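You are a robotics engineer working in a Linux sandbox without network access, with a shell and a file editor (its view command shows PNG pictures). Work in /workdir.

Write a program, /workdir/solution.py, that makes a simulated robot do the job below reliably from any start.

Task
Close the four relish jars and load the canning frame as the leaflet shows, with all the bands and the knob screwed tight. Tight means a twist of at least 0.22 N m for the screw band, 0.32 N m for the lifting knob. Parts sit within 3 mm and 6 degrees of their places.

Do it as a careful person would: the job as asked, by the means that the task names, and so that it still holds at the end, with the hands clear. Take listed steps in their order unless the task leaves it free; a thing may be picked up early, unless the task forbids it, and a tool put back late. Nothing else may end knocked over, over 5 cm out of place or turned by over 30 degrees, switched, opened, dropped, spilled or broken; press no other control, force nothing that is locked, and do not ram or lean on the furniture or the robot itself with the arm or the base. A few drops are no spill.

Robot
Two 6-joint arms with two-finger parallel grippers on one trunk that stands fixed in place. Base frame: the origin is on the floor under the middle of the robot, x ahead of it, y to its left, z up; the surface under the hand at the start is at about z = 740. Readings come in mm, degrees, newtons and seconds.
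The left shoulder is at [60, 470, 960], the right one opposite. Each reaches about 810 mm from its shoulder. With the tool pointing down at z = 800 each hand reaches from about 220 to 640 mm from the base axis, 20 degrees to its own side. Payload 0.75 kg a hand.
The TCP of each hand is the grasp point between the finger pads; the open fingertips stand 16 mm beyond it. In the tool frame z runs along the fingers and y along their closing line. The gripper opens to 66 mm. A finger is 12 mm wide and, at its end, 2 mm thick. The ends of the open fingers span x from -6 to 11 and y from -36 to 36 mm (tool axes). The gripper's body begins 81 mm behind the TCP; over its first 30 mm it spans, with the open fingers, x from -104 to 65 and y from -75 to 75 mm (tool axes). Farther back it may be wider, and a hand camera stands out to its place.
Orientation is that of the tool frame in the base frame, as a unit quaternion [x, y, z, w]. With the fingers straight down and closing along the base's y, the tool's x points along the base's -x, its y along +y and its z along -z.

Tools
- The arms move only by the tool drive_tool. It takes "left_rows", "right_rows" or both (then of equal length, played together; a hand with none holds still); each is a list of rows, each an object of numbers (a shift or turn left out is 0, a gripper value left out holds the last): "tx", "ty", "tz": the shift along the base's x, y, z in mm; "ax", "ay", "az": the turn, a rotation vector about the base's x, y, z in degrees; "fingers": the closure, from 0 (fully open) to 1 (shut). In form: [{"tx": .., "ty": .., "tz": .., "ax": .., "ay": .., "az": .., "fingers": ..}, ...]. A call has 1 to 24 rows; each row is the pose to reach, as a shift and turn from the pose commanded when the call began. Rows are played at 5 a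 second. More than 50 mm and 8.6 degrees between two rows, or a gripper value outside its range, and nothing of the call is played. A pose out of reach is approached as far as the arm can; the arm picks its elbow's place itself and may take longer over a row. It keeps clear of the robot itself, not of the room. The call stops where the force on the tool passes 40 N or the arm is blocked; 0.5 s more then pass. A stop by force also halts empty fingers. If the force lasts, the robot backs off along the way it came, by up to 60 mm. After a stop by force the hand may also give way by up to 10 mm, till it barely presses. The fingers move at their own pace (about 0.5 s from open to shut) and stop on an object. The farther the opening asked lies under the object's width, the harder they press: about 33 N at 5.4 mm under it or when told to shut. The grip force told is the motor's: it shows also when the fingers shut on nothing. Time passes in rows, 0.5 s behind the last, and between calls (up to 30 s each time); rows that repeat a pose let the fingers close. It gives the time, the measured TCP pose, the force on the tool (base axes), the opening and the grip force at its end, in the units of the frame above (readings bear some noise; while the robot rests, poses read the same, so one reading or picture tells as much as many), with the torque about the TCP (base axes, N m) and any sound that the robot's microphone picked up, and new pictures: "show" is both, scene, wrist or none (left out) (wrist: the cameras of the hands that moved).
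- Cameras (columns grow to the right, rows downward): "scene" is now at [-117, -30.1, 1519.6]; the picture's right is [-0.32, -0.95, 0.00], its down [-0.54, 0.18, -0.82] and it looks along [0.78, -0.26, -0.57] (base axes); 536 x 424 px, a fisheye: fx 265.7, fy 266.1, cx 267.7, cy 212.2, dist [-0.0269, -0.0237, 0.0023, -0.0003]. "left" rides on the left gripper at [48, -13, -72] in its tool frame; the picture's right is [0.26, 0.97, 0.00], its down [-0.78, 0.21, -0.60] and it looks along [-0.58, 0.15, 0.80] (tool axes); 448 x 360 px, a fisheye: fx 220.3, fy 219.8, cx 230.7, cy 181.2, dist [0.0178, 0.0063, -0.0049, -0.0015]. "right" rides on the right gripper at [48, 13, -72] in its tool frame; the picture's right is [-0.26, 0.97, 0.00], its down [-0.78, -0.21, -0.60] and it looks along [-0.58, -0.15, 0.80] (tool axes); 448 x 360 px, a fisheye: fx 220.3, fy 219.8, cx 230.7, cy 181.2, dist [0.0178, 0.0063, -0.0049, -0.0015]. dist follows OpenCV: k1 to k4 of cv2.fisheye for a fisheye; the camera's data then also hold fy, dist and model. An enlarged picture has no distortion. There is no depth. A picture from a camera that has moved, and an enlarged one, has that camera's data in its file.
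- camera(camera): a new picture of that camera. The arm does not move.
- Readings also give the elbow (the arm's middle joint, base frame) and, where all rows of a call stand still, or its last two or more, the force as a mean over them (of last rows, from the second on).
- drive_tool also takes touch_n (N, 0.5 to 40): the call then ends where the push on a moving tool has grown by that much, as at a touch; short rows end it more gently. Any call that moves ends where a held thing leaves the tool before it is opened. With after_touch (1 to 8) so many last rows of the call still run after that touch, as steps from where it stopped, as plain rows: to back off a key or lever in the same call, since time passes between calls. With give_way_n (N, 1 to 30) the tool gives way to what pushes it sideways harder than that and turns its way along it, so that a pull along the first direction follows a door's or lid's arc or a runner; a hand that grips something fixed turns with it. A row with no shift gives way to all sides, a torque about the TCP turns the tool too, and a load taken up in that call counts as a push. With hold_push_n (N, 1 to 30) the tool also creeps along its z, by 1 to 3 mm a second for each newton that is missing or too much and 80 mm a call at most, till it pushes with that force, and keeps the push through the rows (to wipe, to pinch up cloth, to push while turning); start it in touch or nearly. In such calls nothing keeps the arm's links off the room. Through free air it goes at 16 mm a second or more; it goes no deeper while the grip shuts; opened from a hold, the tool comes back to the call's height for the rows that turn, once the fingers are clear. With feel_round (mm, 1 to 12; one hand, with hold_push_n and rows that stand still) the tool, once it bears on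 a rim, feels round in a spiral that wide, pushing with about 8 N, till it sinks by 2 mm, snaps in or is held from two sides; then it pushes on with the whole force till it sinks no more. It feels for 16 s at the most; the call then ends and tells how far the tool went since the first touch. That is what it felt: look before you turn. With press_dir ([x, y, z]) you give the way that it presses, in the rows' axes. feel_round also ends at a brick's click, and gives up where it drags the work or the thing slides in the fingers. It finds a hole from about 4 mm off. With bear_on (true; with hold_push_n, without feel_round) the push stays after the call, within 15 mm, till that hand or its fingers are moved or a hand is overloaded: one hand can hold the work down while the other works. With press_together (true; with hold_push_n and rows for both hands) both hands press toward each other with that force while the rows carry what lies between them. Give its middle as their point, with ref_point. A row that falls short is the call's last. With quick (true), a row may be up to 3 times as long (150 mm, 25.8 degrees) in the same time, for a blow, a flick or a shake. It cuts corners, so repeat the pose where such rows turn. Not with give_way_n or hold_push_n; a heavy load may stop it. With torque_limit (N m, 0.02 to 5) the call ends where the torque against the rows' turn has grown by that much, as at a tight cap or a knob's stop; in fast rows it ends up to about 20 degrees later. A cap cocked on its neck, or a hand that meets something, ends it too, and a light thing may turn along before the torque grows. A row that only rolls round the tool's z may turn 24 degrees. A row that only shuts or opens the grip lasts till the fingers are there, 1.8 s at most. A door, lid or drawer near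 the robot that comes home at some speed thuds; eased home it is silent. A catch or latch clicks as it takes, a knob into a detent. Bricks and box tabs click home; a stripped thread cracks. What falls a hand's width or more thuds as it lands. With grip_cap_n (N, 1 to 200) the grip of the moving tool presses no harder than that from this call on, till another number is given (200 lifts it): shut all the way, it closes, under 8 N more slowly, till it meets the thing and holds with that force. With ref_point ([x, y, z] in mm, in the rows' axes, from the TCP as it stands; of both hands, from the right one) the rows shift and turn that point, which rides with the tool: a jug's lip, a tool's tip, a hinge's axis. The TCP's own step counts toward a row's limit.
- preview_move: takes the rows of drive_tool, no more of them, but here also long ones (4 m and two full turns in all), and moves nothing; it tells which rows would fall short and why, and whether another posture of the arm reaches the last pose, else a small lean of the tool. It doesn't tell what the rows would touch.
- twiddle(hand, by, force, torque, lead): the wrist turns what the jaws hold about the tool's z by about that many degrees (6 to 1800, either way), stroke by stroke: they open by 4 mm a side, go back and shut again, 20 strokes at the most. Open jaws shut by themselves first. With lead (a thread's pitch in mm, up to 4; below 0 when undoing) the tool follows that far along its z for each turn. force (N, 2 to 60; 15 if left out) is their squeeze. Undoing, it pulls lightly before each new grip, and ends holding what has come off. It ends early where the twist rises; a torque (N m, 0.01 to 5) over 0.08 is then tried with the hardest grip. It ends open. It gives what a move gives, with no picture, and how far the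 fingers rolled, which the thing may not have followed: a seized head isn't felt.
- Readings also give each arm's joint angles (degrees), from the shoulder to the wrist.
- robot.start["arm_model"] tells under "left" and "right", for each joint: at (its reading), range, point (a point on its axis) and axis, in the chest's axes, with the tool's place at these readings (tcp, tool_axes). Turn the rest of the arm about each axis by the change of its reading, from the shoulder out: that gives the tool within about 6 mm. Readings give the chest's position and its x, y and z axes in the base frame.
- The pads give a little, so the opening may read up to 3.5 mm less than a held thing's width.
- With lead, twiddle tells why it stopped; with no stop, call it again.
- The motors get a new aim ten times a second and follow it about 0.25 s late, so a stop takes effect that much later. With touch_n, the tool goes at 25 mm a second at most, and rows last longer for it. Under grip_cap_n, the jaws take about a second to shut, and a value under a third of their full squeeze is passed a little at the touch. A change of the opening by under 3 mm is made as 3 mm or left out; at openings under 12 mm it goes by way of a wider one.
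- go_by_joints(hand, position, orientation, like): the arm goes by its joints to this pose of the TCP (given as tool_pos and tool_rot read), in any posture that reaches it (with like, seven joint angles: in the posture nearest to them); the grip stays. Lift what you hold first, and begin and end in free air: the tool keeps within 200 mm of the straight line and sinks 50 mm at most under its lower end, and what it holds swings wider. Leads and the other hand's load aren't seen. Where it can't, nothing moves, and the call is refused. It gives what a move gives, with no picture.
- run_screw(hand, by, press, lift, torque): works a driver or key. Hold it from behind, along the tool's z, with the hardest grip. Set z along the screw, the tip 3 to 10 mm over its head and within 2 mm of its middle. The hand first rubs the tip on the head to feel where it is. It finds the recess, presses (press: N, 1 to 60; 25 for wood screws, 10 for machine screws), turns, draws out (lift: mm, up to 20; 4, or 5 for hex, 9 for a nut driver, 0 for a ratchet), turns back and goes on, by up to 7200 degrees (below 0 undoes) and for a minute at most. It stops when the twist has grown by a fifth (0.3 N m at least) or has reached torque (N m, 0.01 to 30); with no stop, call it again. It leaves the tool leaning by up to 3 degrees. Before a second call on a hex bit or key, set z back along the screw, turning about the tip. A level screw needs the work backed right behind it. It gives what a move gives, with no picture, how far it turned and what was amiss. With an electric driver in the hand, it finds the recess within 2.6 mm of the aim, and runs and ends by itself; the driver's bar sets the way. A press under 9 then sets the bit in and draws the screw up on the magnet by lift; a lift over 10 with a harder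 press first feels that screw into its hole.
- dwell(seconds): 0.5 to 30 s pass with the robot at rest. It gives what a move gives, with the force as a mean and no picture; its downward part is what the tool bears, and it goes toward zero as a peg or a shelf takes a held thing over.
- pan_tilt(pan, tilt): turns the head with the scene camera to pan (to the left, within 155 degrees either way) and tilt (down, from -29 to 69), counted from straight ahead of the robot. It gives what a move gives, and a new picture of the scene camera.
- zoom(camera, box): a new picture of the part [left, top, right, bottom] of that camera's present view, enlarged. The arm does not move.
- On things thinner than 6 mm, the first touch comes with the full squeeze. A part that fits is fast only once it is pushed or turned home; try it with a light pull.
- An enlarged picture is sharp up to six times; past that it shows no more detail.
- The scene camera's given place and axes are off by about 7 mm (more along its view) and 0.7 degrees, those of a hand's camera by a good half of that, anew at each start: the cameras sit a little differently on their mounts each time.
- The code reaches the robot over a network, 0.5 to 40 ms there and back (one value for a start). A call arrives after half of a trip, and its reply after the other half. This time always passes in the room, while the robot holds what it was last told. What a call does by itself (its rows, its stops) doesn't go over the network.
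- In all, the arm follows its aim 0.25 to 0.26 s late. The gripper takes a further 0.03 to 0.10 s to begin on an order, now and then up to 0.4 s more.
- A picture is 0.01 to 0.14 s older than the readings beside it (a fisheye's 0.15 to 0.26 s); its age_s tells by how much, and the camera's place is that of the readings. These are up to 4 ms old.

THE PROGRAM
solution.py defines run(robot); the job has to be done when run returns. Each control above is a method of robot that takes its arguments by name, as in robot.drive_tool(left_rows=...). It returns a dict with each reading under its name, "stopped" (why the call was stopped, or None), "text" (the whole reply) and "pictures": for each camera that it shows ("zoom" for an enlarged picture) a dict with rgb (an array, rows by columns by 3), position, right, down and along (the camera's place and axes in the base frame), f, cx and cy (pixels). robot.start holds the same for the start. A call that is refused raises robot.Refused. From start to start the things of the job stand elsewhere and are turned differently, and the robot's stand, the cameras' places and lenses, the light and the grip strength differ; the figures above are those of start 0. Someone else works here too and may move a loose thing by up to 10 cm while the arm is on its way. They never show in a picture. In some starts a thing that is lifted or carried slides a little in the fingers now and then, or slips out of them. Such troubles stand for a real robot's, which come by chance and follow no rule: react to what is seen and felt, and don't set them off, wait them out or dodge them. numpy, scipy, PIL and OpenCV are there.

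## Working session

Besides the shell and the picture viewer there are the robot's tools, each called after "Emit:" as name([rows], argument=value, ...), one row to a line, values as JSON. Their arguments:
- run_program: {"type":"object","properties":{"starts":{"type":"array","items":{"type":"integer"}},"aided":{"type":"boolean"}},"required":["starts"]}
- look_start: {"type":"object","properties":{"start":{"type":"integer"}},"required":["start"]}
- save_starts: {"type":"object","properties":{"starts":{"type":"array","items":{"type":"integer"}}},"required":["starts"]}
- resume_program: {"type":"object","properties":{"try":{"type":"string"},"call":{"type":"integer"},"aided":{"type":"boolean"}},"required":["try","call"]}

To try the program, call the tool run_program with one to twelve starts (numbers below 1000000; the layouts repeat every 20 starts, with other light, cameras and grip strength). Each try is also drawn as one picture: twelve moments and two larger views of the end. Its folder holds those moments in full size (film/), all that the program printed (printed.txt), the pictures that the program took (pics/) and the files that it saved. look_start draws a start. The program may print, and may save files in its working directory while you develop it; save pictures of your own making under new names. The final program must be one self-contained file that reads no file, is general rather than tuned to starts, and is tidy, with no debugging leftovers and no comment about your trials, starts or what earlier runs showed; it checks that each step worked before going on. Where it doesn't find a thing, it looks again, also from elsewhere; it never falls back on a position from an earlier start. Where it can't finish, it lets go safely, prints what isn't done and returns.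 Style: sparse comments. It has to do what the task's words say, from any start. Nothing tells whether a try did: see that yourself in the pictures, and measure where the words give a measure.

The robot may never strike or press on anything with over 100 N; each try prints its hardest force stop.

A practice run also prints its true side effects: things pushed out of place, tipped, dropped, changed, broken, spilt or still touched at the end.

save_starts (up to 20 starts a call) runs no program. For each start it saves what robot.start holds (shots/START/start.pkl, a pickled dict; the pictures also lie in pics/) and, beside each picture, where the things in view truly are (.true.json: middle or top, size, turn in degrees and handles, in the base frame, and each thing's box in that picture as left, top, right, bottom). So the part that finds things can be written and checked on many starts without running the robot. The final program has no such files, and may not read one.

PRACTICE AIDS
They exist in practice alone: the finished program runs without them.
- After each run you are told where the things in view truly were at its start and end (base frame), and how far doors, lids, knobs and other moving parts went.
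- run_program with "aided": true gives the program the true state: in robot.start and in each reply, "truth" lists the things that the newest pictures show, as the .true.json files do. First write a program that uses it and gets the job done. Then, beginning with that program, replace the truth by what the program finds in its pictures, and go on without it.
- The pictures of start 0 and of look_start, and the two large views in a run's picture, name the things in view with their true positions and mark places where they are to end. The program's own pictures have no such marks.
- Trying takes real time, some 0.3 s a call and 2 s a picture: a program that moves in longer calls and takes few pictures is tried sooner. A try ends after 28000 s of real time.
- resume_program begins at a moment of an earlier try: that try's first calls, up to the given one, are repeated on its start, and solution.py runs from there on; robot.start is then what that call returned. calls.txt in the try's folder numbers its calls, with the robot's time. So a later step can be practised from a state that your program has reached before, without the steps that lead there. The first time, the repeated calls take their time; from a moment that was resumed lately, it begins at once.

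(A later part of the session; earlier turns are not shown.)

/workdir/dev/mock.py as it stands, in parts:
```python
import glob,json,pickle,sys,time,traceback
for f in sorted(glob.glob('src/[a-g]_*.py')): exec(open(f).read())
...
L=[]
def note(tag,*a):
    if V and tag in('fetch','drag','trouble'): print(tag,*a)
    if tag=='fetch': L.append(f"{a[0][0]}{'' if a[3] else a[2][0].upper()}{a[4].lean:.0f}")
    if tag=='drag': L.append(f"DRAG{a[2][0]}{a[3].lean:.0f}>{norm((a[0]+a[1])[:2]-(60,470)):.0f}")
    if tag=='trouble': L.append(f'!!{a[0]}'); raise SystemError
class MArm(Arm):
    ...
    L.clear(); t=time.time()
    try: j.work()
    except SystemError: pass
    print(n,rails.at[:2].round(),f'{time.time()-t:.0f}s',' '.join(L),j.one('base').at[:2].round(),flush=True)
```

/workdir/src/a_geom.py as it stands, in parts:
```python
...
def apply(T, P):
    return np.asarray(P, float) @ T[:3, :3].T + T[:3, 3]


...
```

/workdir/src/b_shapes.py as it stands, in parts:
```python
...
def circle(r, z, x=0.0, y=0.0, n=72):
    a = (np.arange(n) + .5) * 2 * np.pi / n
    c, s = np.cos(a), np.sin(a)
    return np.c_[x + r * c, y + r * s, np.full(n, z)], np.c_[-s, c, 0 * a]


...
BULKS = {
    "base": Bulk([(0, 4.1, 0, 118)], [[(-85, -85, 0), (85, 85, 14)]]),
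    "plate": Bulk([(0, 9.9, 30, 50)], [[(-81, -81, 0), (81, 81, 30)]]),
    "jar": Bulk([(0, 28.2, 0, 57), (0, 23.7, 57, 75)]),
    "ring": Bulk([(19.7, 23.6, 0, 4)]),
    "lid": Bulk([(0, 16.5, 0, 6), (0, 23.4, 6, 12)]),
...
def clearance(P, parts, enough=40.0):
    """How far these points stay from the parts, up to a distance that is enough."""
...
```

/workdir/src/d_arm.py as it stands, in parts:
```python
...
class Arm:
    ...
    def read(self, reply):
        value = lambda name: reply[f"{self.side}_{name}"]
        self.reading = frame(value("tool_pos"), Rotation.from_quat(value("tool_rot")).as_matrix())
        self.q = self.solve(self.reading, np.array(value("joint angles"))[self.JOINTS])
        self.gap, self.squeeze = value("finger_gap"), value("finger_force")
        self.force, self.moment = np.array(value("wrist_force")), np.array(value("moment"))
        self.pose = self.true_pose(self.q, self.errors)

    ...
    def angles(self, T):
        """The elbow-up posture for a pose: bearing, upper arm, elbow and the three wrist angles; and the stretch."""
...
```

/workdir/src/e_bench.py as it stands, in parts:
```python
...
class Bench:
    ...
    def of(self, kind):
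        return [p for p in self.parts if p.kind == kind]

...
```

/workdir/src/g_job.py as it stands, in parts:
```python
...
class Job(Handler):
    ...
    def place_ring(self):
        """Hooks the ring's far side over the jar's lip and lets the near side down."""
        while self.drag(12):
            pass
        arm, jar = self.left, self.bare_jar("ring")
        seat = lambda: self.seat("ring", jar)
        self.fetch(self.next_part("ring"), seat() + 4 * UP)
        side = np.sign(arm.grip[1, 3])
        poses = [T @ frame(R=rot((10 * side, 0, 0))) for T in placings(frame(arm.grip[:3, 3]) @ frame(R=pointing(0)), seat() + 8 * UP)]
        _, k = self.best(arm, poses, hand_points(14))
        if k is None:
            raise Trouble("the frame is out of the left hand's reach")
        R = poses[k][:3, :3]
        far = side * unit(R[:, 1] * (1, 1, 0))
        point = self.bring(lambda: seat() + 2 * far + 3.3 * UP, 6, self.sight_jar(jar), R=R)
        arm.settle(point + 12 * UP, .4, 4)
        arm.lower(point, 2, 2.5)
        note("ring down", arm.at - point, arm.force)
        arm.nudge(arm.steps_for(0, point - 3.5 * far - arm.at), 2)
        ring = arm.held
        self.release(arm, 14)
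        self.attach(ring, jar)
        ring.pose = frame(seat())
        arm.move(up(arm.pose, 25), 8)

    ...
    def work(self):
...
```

View /workdir/start0/pics/000_scene.png

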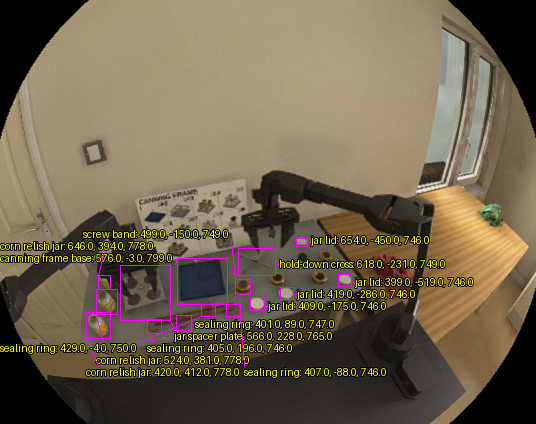

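```bash
cd /workdir && (timeout 560 python dev/mock.py 0 1 2 3 4 5 6 7 8 9 > tmp/m1.txt 2>&1 &  timeout 560 python dev/mock.py 10 11 12 13 14 15 16 17 18 19 > tmp/m2.txt 2>&1; wait); cat tmp/m1.txt tmp/m2.txt | cut -c1-420
```

```text
0 [425.  40.] 10s DRAGl40>665 p30 DRAGl35>535 j0 j0 DRAGl0>450 jL10 j0 jL35 j0 r0 rL0 rL0 !!the ring could not be taken level [496. 357.]
1 [425. -11.] 2s DRAGr30>717 p45 !!the left arm has no way there [559. -45.]
2 [425.  56.] 5s p35 DRAGl40>570 j0 j0 ?reach[ 0. 98. -0.],596 DRAGl10>531 j0 !!the left arm has no way there [566. 310.]
3 [425. 111.] 2s DRAGl45>681 p30 !!the left arm has no way there [594.  48.]
4 [425. 134.] 13s DRAGl35>636 p20 DRAGl25>517 j0 j0 DRAGl0>470 jL15 j0 jL40 j0 rL20 rL0 rL0 !!the ring could not be taken level [525. 400.]
5 [425. 182.] 11s DRAGl20>594 p10 DRAGl15>513 j0 j0 jL10 j0 j0 ?reach[ 0. 99. -2.],597 DRAGl0>487 rL15 rL0 rL0 !!the ring could not be taken level [547. 474.]
6 [375.  83.] 8s DRAGl35>619 p15 DRAGl20>510 j0 j0 DRAGl0>467 j0 jL10 j0 r0 rL0 rL0 !!the ring could not be taken level [505. 330.]
7 [425. 157.] 2s DRAGl30>625 p15 !!the left arm has no way there [562.  98.]
8 [425.  -2.] 9s DRAGr35>714 p45 DRAGl45>569 j0 j0 j10 DRAGl10>476 jL35 j0 r0 rL0 rL0 !!the ring could not be taken level [521. 352.]
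9 [425.  56.] 5s DRAGr40>700 p40 DRAGl40>567 j0 DRAGl10>543 j0 j10 !!the left arm has no way there [574. 294.]
10 [425. 152.] 15s DRAGl30>612 p15 DRAGl20>558 j0 DRAGl10>522 j0 j0 j10 DRAGl0>503 DRAGl0>473 rL0 rL0 rL0 !!the ring could not be taken level [532. 446.]
11 [325.  40.] 5s DRAGr20>596 p10 DRAGl15>486 j0 j0 j0 DRAGl0>446 j0 !!the left arm has no way there [467. 287.]
12 [325.  41.] 5s DRAGr15>620 p15 DRAGl20>510 j0 j0 j0 !!the left arm has no way there [492. 198.]
13 [375.  84.] 11s DRAGr35>619 p15 j0 j25 j25 jL15 jL0 jL0 !!the jar could not be taken level [503.  38.]
14 [325. -22.] 5s DRAGr10>659 p25 DRAGl30>542 j0 DRAGl0>431 j0 j0 j0 !!the left arm has no way there [418. 230.]
15 [425. 105.] 6s DRAGl30>645 p25 DRAGl25>598 j0 j10 j20 j25 !!the left arm has no way there [558. 139.]
16 [375.  54.] 2s DRAGl30>642 p20 !!the left arm has no way there [496.  -1.]
17 [425.  44.] 4s DRAGr45>709 p40 DRAGl45>575 j0 j0 !!the left arm has no way there [561. 188.]
18 [425.  35.] 11s p45 DRAGl45>539 j0 j0 DRAGl0>466 jL25 j0 jL45 j0 rL0 rL0 rL0 !!the ring could not be taken level [507. 338.]
19 [375. 112.] 8s p20 DRAGl25>504 j0 j0 DRAGl0>461 j0 j0 r0 rL0 rL0 !!the ring could not be taken level [500. 333.]
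```

```bash
cd /workdir && cat dev/util.py && cat >> dev/util.py <<'EOF'
def topview(j,title='',S=.42):
    W,H=int(1250*S),int(620*S); im=np.full((H,W,3),255,np.uint8)
    px=lambda p:(int((690-p[1])*S),int((850-p[0])*S))
    lo,hi=j.top; cv2.rectangle(im,px(lo),px(hi),(150,150,150),1)
    for r,c in((475,(0,200,0)),(584,(0,0,255)),(722,(200,200,255))): cv2.circle(im,px((60,470)),int(r*S),c,1)
    for r,c in((584,(0,0,255)),(722,(200,200,255))): cv2.circle(im,px((60,-470)),int(r*S),c,1)
    col=dict(base=(200,80,0),plate=(120,120,120),jar=(0,190,220),ring=(0,0,220),lid=(200,200,0),band=(0,120,170),cross=(60,60,60),knob=(0,0,0),rails=(0,90,140))
    for p in j.parts:
        B=BULKS[p.kind]
        for t in B.tubes: cv2.circle(im,px(p.at),int(t[1]*S),col[p.kind],1,cv2.LINE_AA)
        for a,b in B.boxes:
            cv2.polylines(im,[np.int32([px(q) for q in apply(p.pose,[(a[0],a[1],0),(a[0],b[1],0),(b[0],b[1],0),(b[0],a[1],0)])])],True,col[p.kind],1,cv2.LINE_AA)
    cv2.putText(im,title,(4,H-6),0,.5,(0,0,0),1)
    return im
def sheet(ims,c,name='tmp/a.png'):
    while len(ims)%c: ims=ims+[ims[0]*0]
    cv2.imwrite(name,np.vstack([np.hstack(ims[k:k+c]) for k in range(0,len(ims),c)]))
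EOF
python - <<'EOF'
s=open('/workdir/dev/mock.py').read()
s=s.replace("    try: j.work()\n","    a=topview(j,str(n))\n    try:\n        if not os.environ.get('DRY'): j.work()\n")
s=s.replace("import glob,","import os,glob,")
s+="    cv2.imwrite(f'tmp/lay{n}a.png',a); cv2.imwrite(f'tmp/lay{n}b.png',topview(j,str(n)))\n"
open('/workdir/dev/mock.py','w').write(s)
EOF
DRY=1 python dev/mock.py $(seq 0 19) >/dev/null; python -c "
import cv2,numpy as np
ims=[cv2.imread(f'tmp/lay{n}a.png') for n in range(20)]+[np.zeros((260,525,3),np.uint8)]
cv2.imwrite('tmp/a.png',np.vstack([np.hstack(ims[k:k+3]) for k in range(0,21,3)]))"
```

```text
import pickle,sys,os,time
np.set_printoptions(precision=2,suppress=True,linewidth=200)
def draw(view,outlines,sc=1,text=''):
    im=np.clip(view.rgb*110,0,255).astype(np.uint8)[...,::-1].copy()
    im[view.clear==0]=im[view.clear==0]//2+np.uint8([40,0,40])
    im=cv2.resize(im,None,fx=sc,fy=sc,interpolation=cv2.INTER_CUBIC)
    for o in outlines:
        if not len(o): continue
        P,uv,n,g=o.project(); _,_,off,cl=o.measure(4)
        for p,f,c in zip(uv,off,cl):
            col=(0,255,0) if abs(f)<1.5 and c>.3 else (255,0,255)
            cv2.circle(im,(int(((p[0]+.5)*sc-.5)*16),int(((p[1]+.5)*sc-.5)*16)),14,col,-1,cv2.LINE_AA,4)
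    cv2.putText(im,text,(4,14),0,.5,(0,255,255),1)
    return im
def sheet(ims,n=4,name='tmp/a.png',size=None):
    if size: ims=[cv2.resize(i,None,fx=size/max(i.shape[:2]),fy=size/max(i.shape[:2]),interpolation=cv2.INTER_AREA) for i in ims]
    h=max(i.shape[0] for i in ims); w=max(i.shape[1] for i in ims)
    M=np.zeros((h*((len(ims)+n-1)//n),w*min(n,len(ims)),3),np.uint8)
    for k,i in enumerate(ims): M[k//n*h:k//n*h+i.shape[0],k%n*w:k%n*w+i.shape[1]]=i
    cv2.imwrite(name,M)
KIND={'canning frame base':'base','jar spacer plate':'plate','corn relish jar':'jar','sealing ring':'ring','jar lid':'lid','hold-down cross':'cross','screw band':'band','lifting knob':'knob'}
def truth_parts(T):
    out=[]
    for t in T:
        k=KIND[t['name']]; c=t['centre']
        z=c[2]-t['size'][2]/2
        if abs(z-740)<1: z=740
        p=Part(k,standing(c[0],c[1],z,t['yaw']+(45 if k=='cross' else 0))); p.tilt=t['tilt']; out.append(p)
    return out
```

View /workdir/tmp/a.png

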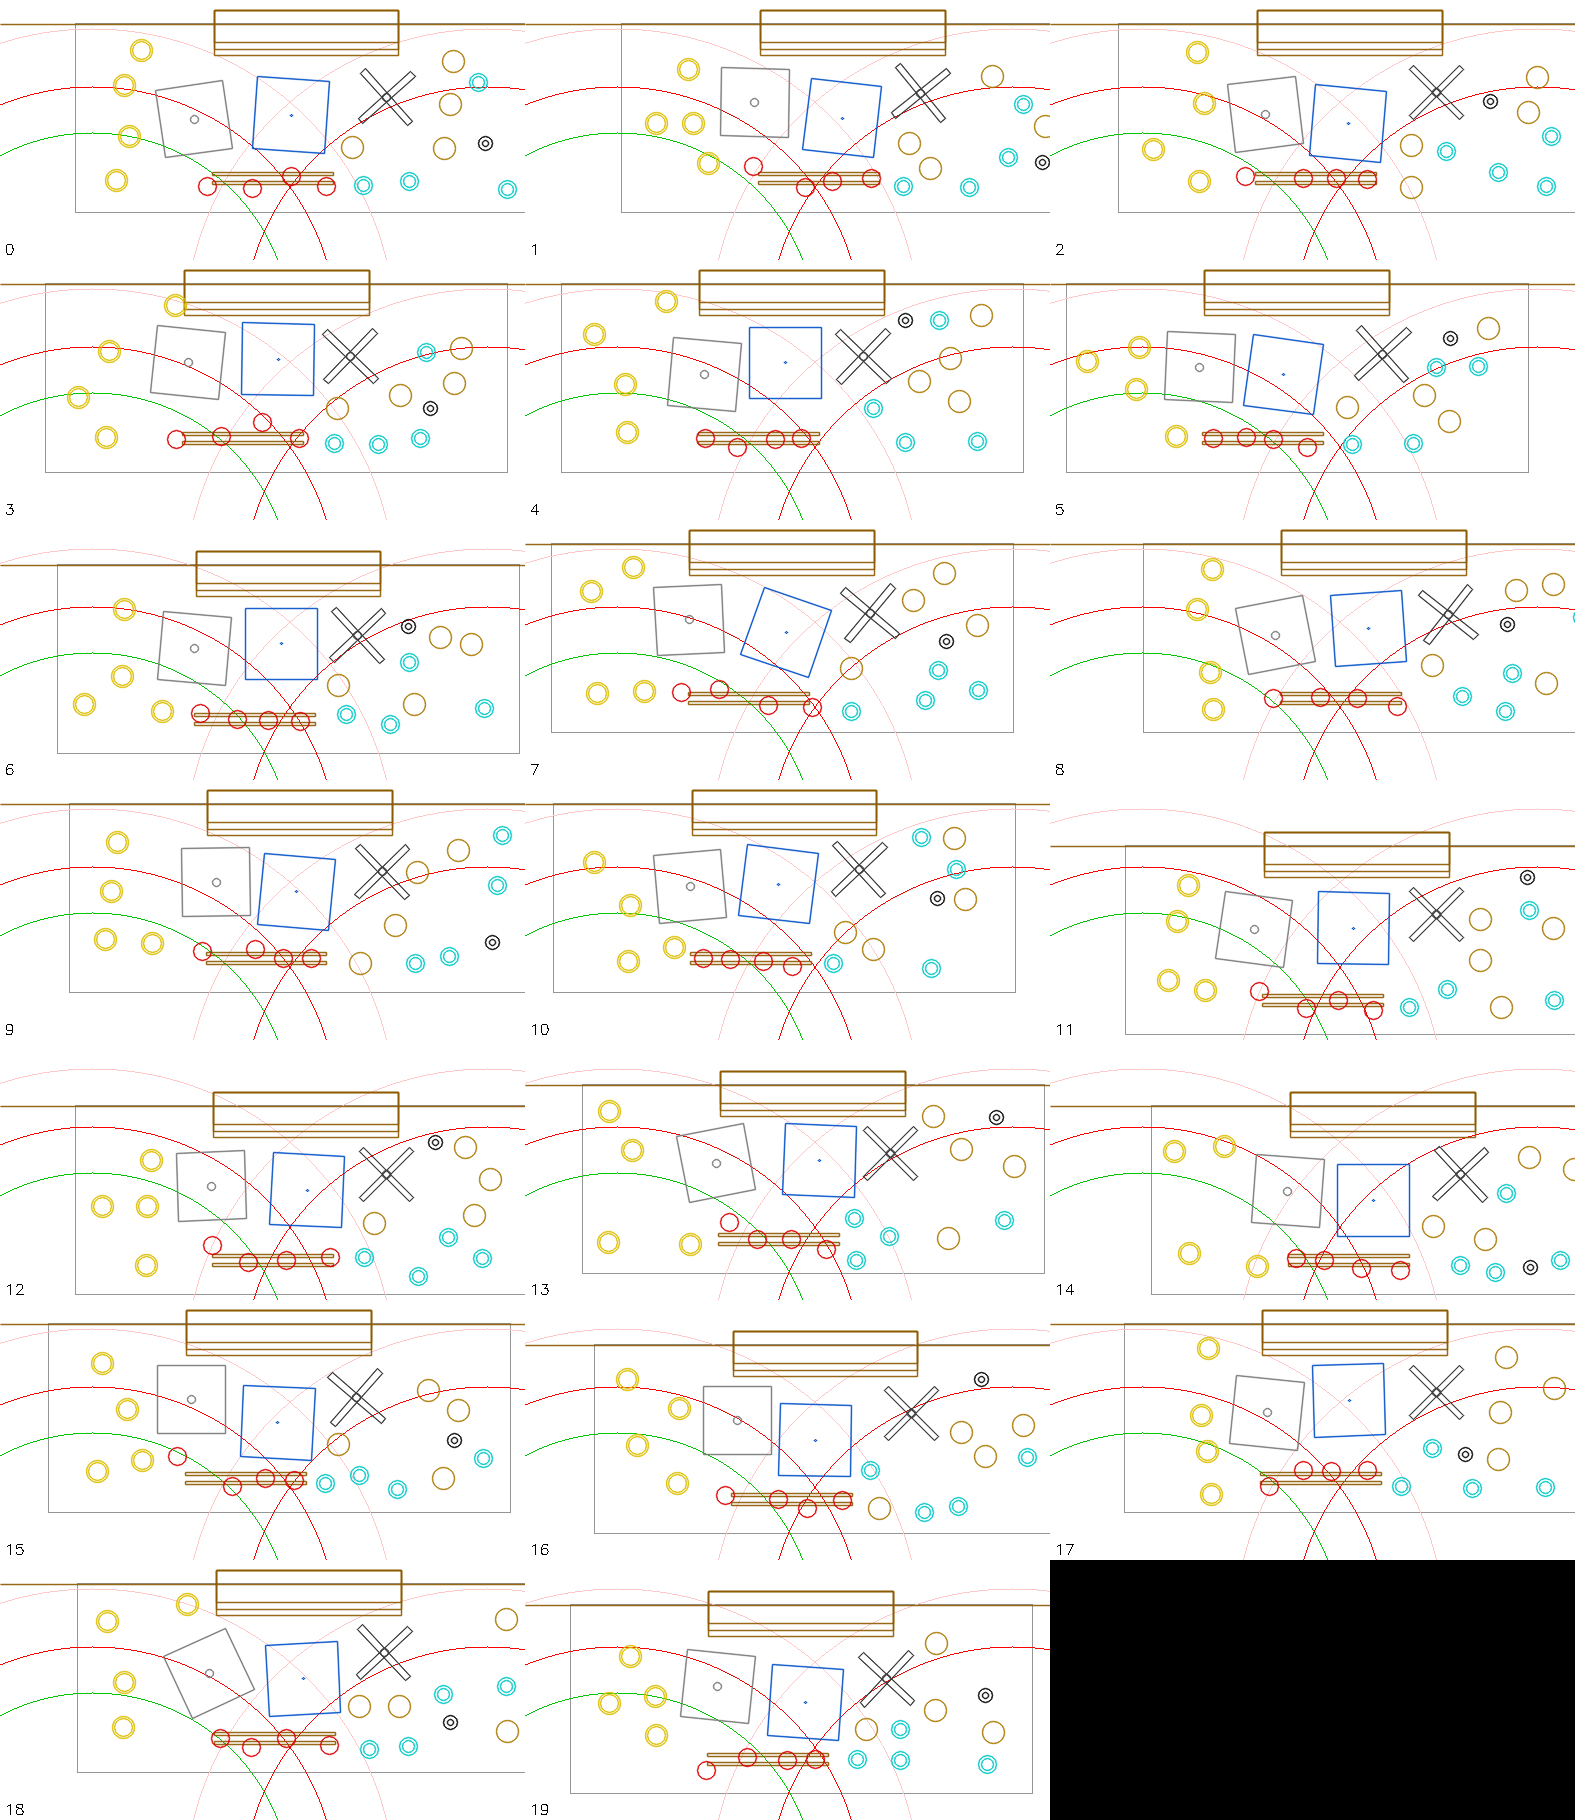

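```bash
cd /workdir && python - <<'EOF'
s=open('/workdir/dev/util.py').read()
i=s.rindex('def sheet(ims,c')
open('/workdir/dev/util.py','w').write(s[:i])
s=open('/workdir/dev/mock.py').read()
s=s.replace("    if tag=='trouble': L.append","""    if tag=='trouble' and 'no way' in str(a[0]):
        tb=a[0].__traceback__
        while tb.tb_next: tb=tb.tb_next
        v=tb.tb_frame.f_locals; arm=v['arm']
        L.append(str([(k,X[:3,3].round(),arm.angles(X)[0][3:].round(),round(arm.angles(X)[1]),round(clearance(apply(X,v['points']),v['self'].of('rails'),9))) for k,X in(('from',arm.pose),('start',v['start']),('end',v['end']),('T',v['T']))]).replace('array','')+str([f.name for f in traceback.extract_tb(a[0].__traceback__)][2:]))
    if tag=='trouble': L.append""")
open('/workdir/dev/mock.py','w').write(s)
EOF
sed -i 's/self.fetch(self.next_part("ring"), seat() + 4 \* UP)/self.fetch(self.next_part("ring"), seat() + 10 * UP)/' src/g_job.py
cat > allmock.sh <<'EOF'
#!/bin/bash
cd /workdir; export OMP_NUM_THREADS=1 OPENBLAS_NUM_THREADS=1
(timeout 570 python dev/mock.py 0 1 2 3 4 5 6 7 8 9 > tmp/m1.txt 2>&1 &  timeout 570 python dev/mock.py 10 11 12 13 14 15 16 17 18 19 > tmp/m2.txt 2>&1; wait); cat tmp/m1.txt tmp/m2.txt | cut -c1-${1:-700}
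EOF
chmod +x allmock.sh; ./allmock.sh
```

```text
0 [425.  40.] 27s DRAGl40>665 p30 DRAGl35>535 j0 j0 DRAGl0>450 jL10 j0 jL35 j0 r0 r0 r0 r0 rL15 r0 rL25 r0 lL50 l0 lR50 l0 lR50 l0 lR50 l0 !!the band is out of reach [496. 357.]
1 [425. -11.] 1s DRAGr30>717 p45 [('from', ([597., 138., 813.]), ([48., 66., 88.]), 578, 9), ('start', ([597., 138., 933.]), ([ 44.,  77., 100.]), 589, 9), ('end', ([547., -18., 933.]), ([ -27.,   43., -140.]), 571, 9), ('T', ([547., -18., 918.]), ([ -28.,   41., -139.]), 568, 9)]['place_plate', 'bring', 'travel'] !!the left arm has no way there [559. -45.]
2 [425.  56.] 4s p35 DRAGl40>570 j0 j0 ?reach[ 0. 98. -0.],596 DRAGl10>531 j0 [('from', ([497., 443., 828.]), ([ 0., 55., -4.]), 443, 9), ('start', ([497., 443., 948.]), ([ 0., 75., -4.]), 476, 9), ('end', ([613., 347., 948.]), ([  0.,  99., -14.]), 597, 9), ('T', ([613., 347., 933.]), ([  0.,  95., -14.]), 593, 9)]['place_jar', 'bring', 'travel'] !!the left arm has no way there [566. 310.]
3 [425. 111.] 2s DRAGl45>681 p30 [('from', ([604., 244., 818.]), ([-24.,  34.,  44.]), 499, 9), ('start', ([604., 244., 938.]), ([-17.,  50.,  35.]), 521, 9), ('end', ([592.,  50., 938.]), ([-1., 65.,  2.]), 597, 9), ('T', ([592.,  50., 923.]), ([-1., 62.,  2.]), 594, 9)]['place_plate', 'bring', 'travel'] !!the left arm has no way there [594.  48.]
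4 [425. 134.] 14s DRAGl35>636 p20 DRAGl25>517 j0 j0 DRAGl0>470 jL15 j0 jL40 j0 r0 r0 r0 rL15 r0 r0 !!the lid is out of reach [525. 400.]
5 [425. 182.] 21s DRAGl20>594 p10 DRAGl15>513 j0 j0 jL10 j0 j0 ?reach[ 0. 99. -2.],597 DRAGl0>487 r0 rL20 r0 rL15 r0 r0 r0 lL15 l0 lL50 l0 !!the lid is out of reach [547. 474.]
6 [375.  83.] 45s DRAGl35>619 p15 DRAGl20>510 j0 j0 DRAGl0>467 j0 jL10 j0 r0 r0 r0 rL15 r0 rL10 r0 lR25 l0 lR25 l0 lR25 l0 lR25 l0 bR25 b0 bR25 b0 bR25 b0 bR25 b0 cR25 c0 kR25 k0 [505. 330.]
7 [425. 157.] 1s DRAGl30>625 p15 [('from', ([612., 299., 818.]), ([ 1., 51., -3.]), 529, 9), ('start', ([612., 299., 938.]), ([ 1., 69., -3.]), 553, 9), ('end', ([562.,  98., 938.]), ([-0., 82.,  1.]), 598, 9), ('T', ([562.,  98., 923.]), ([-0., 79.,  1.]), 594, 9)]['place_plate', 'bring', 'travel'] !!the left arm has no way there [562.  98.]
8 [425.  -2.] 20s DRAGr35>714 p45 DRAGl45>569 j0 j0 j10 DRAGl10>476 jL35 j0 r0 r0 rL10 r0 rL20 r0 rL40 r0 lR50 [('from', ([ 420., -380., 1020.]), ([-0., 83.,  0.]), 453, 9), ('start', ([ 420., -380., 1020.]), ([-0., 83.,  0.]), 453, 9), ('end', ([ 438., -294.,  905.]), ([  25.,  116., -149.]), 548, 9), ('T', ([ 438., -294.,  823.]), ([  23.,  107., -153.]), 543, 9)]['place_lid', 'fetch', 'take', 'close_on', 'close_on', 'travel'] !!the right arm has no way there [521. 352.]
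9 [425.  56.] 5s DRAGr40>700 p40 DRAGl40>567 j0 DRAGl10>543 j0 j10 [('from', ([586., 425., 828.]), ([ 1., 52., -6.]), 498, 9), ('start', ([586., 425., 948.]), ([ 1., 71., -5.]), 527, 9), ('end', ([618., 330., 948.]), ([-10.,  96.,  77.]), 597, 9), ('T', ([618., 330., 933.]), ([-10.,  92.,  78.]), 592, 9)]['place_jar', 'bring', 'travel'] !!the left arm has no way there [574. 294.]
10 [425. 152.] 39s DRAGl30>612 p15 DRAGl20>558 j0 DRAGl10>522 j0 j0 j10 DRAGl0>503 DRAGl0>473 r0 rL15 r0 r0 r0 r0 lL15 l0 lR45 l0 lR45 l0 lR45 l0 bL35 b0 bL45 b0 bR50 b0 bR50 b0 cR45 c0 kR45 k0 [532. 446.]
11 [325.  40.] 4s DRAGr20>596 p10 DRAGl15>486 j0 j0 j0 DRAGl0>446 j0 [('from', ([599., 358., 828.]), ([-0., 73., 78.]), 555, 9), ('start', ([599., 358., 948.]), ([-0., 93., 78.]), 582, 9), ('end', ([536., 234., 948.]), ([ 0., 88., -4.]), 564, 9), ('T', ([536., 234., 933.]), ([ 0., 85., -4.]), 559, 9)]['place_jar', 'bring', 'travel'] !!the left arm has no way there [467. 287.]
12 [325.  41.] 4s DRAGr15>620 p15 DRAGl20>510 j0 j0 j0 [('from', ([457., 447., 828.]), ([ 0., 51., -3.]), 404, 9), ('start', ([457., 447., 948.]), ([ 0., 71., -3.]), 440, 9), ('end', ([564., 247., 948.]), ([  0.,  93., -43.]), 583, -2), ('T', ([564., 247., 933.]), ([  0.,  90., -43.]), 578, -2)]['place_jar', 'bring', 'travel'] !!the left arm has no way there [492. 198.]
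13 [375.  84.] 10s DRAGr35>619 p15 j0 j25 j25 jL15 jL0 jL0 !!the jar could not be taken level [503.  38.]
14 [325. -22.] 5s DRAGr10>659 p25 DRAGl30>542 j0 DRAGl0>431 j0 j0 j0 [('from', ([596., 277., 828.]), ([   0.,   78., -125.]), 574, 6), ('start', ([596., 277., 948.]), ([   0.,  100., -125.]), 600, 6), ('end', ([486., 174., 948.]), ([ 0., 85., -7.]), 552, 9), ('T', ([486., 174., 933.]), ([ 0., 83., -7.]), 547, 9)]['place_jar', 'bring', 'travel'] !!the left arm has no way there [418. 230.]
15 [425. 105.] 6s DRAGl30>645 p25 DRAGl25>598 j0 j10 j20 j25 [('from', ([698., 447., 828.]), ([ 1., 47., -3.]), 556, 9), ('start', ([698., 447., 948.]), ([ 1., 65., -3.]), 580, 9), ('end', ([595.,  96., 948.]), ([  9.,  73., -21.]), 597, 9), ('T', ([595.,  96., 933.]), ([  9.,  70., -22.]), 593, 9)]['place_jar', 'bring', 'travel'] !!the left arm has no way there [558. 139.]
16 [375.  54.] 2s DRAGl30>642 p20 [('from', ([561., 186., 818.]), ([-9., 44., 23.]), 513, 9), ('start', ([561., 186., 938.]), ([-7., 61., 20.]), 537, 9), ('end', ([495.,  -0., 938.]), ([ 0., 76., -1.]), 596, 9), ('T', ([495.,  -0., 923.]), ([ 0., 72., -1.]), 592, 9)]['place_plate', 'bring', 'travel'] !!the left arm has no way there [496.  -1.]
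17 [425.  44.] 4s DRAGr45>709 p40 DRAGl45>575 j0 j0 [('from', ([578., 329., 828.]), ([ 0., 70., -0.]), 541, 9), ('start', ([578., 329., 948.]), ([ 0., 89., -0.]), 569, 9), ('end', ([524., 146., 948.]), ([  0.,  98., -48.]), 596, 9), ('T', ([524., 146., 933.]), ([  0.,  95., -48.]), 592, 9)]['place_jar', 'bring', 'travel'] !!the left arm has no way there [561. 188.]
18 [425.  35.] 34s p45 DRAGl45>539 j0 j0 DRAGl0>466 jL25 j0 jL45 j0 r0 r0 r0 r0 rL25 r0 lR50 l0 lR50 l0 lR50 l0 lR50 l0 bR50 b0 bR50 b0 bR50 b0 bR50 b0 !!the cross is out of reach [507. 338.]
19 [375. 112.] 44s p20 DRAGl25>504 j0 j0 DRAGl0>461 j0 j0 r0 r0 rL15 r0 rL15 r0 r0 lL25 l0 lR30 l0 lR30 l0 lR30 l0 bR30 b0 bR30 b0 bR30 b0 bR30 b0 cR30 c0 kR30 k0 [500. 333.]
```

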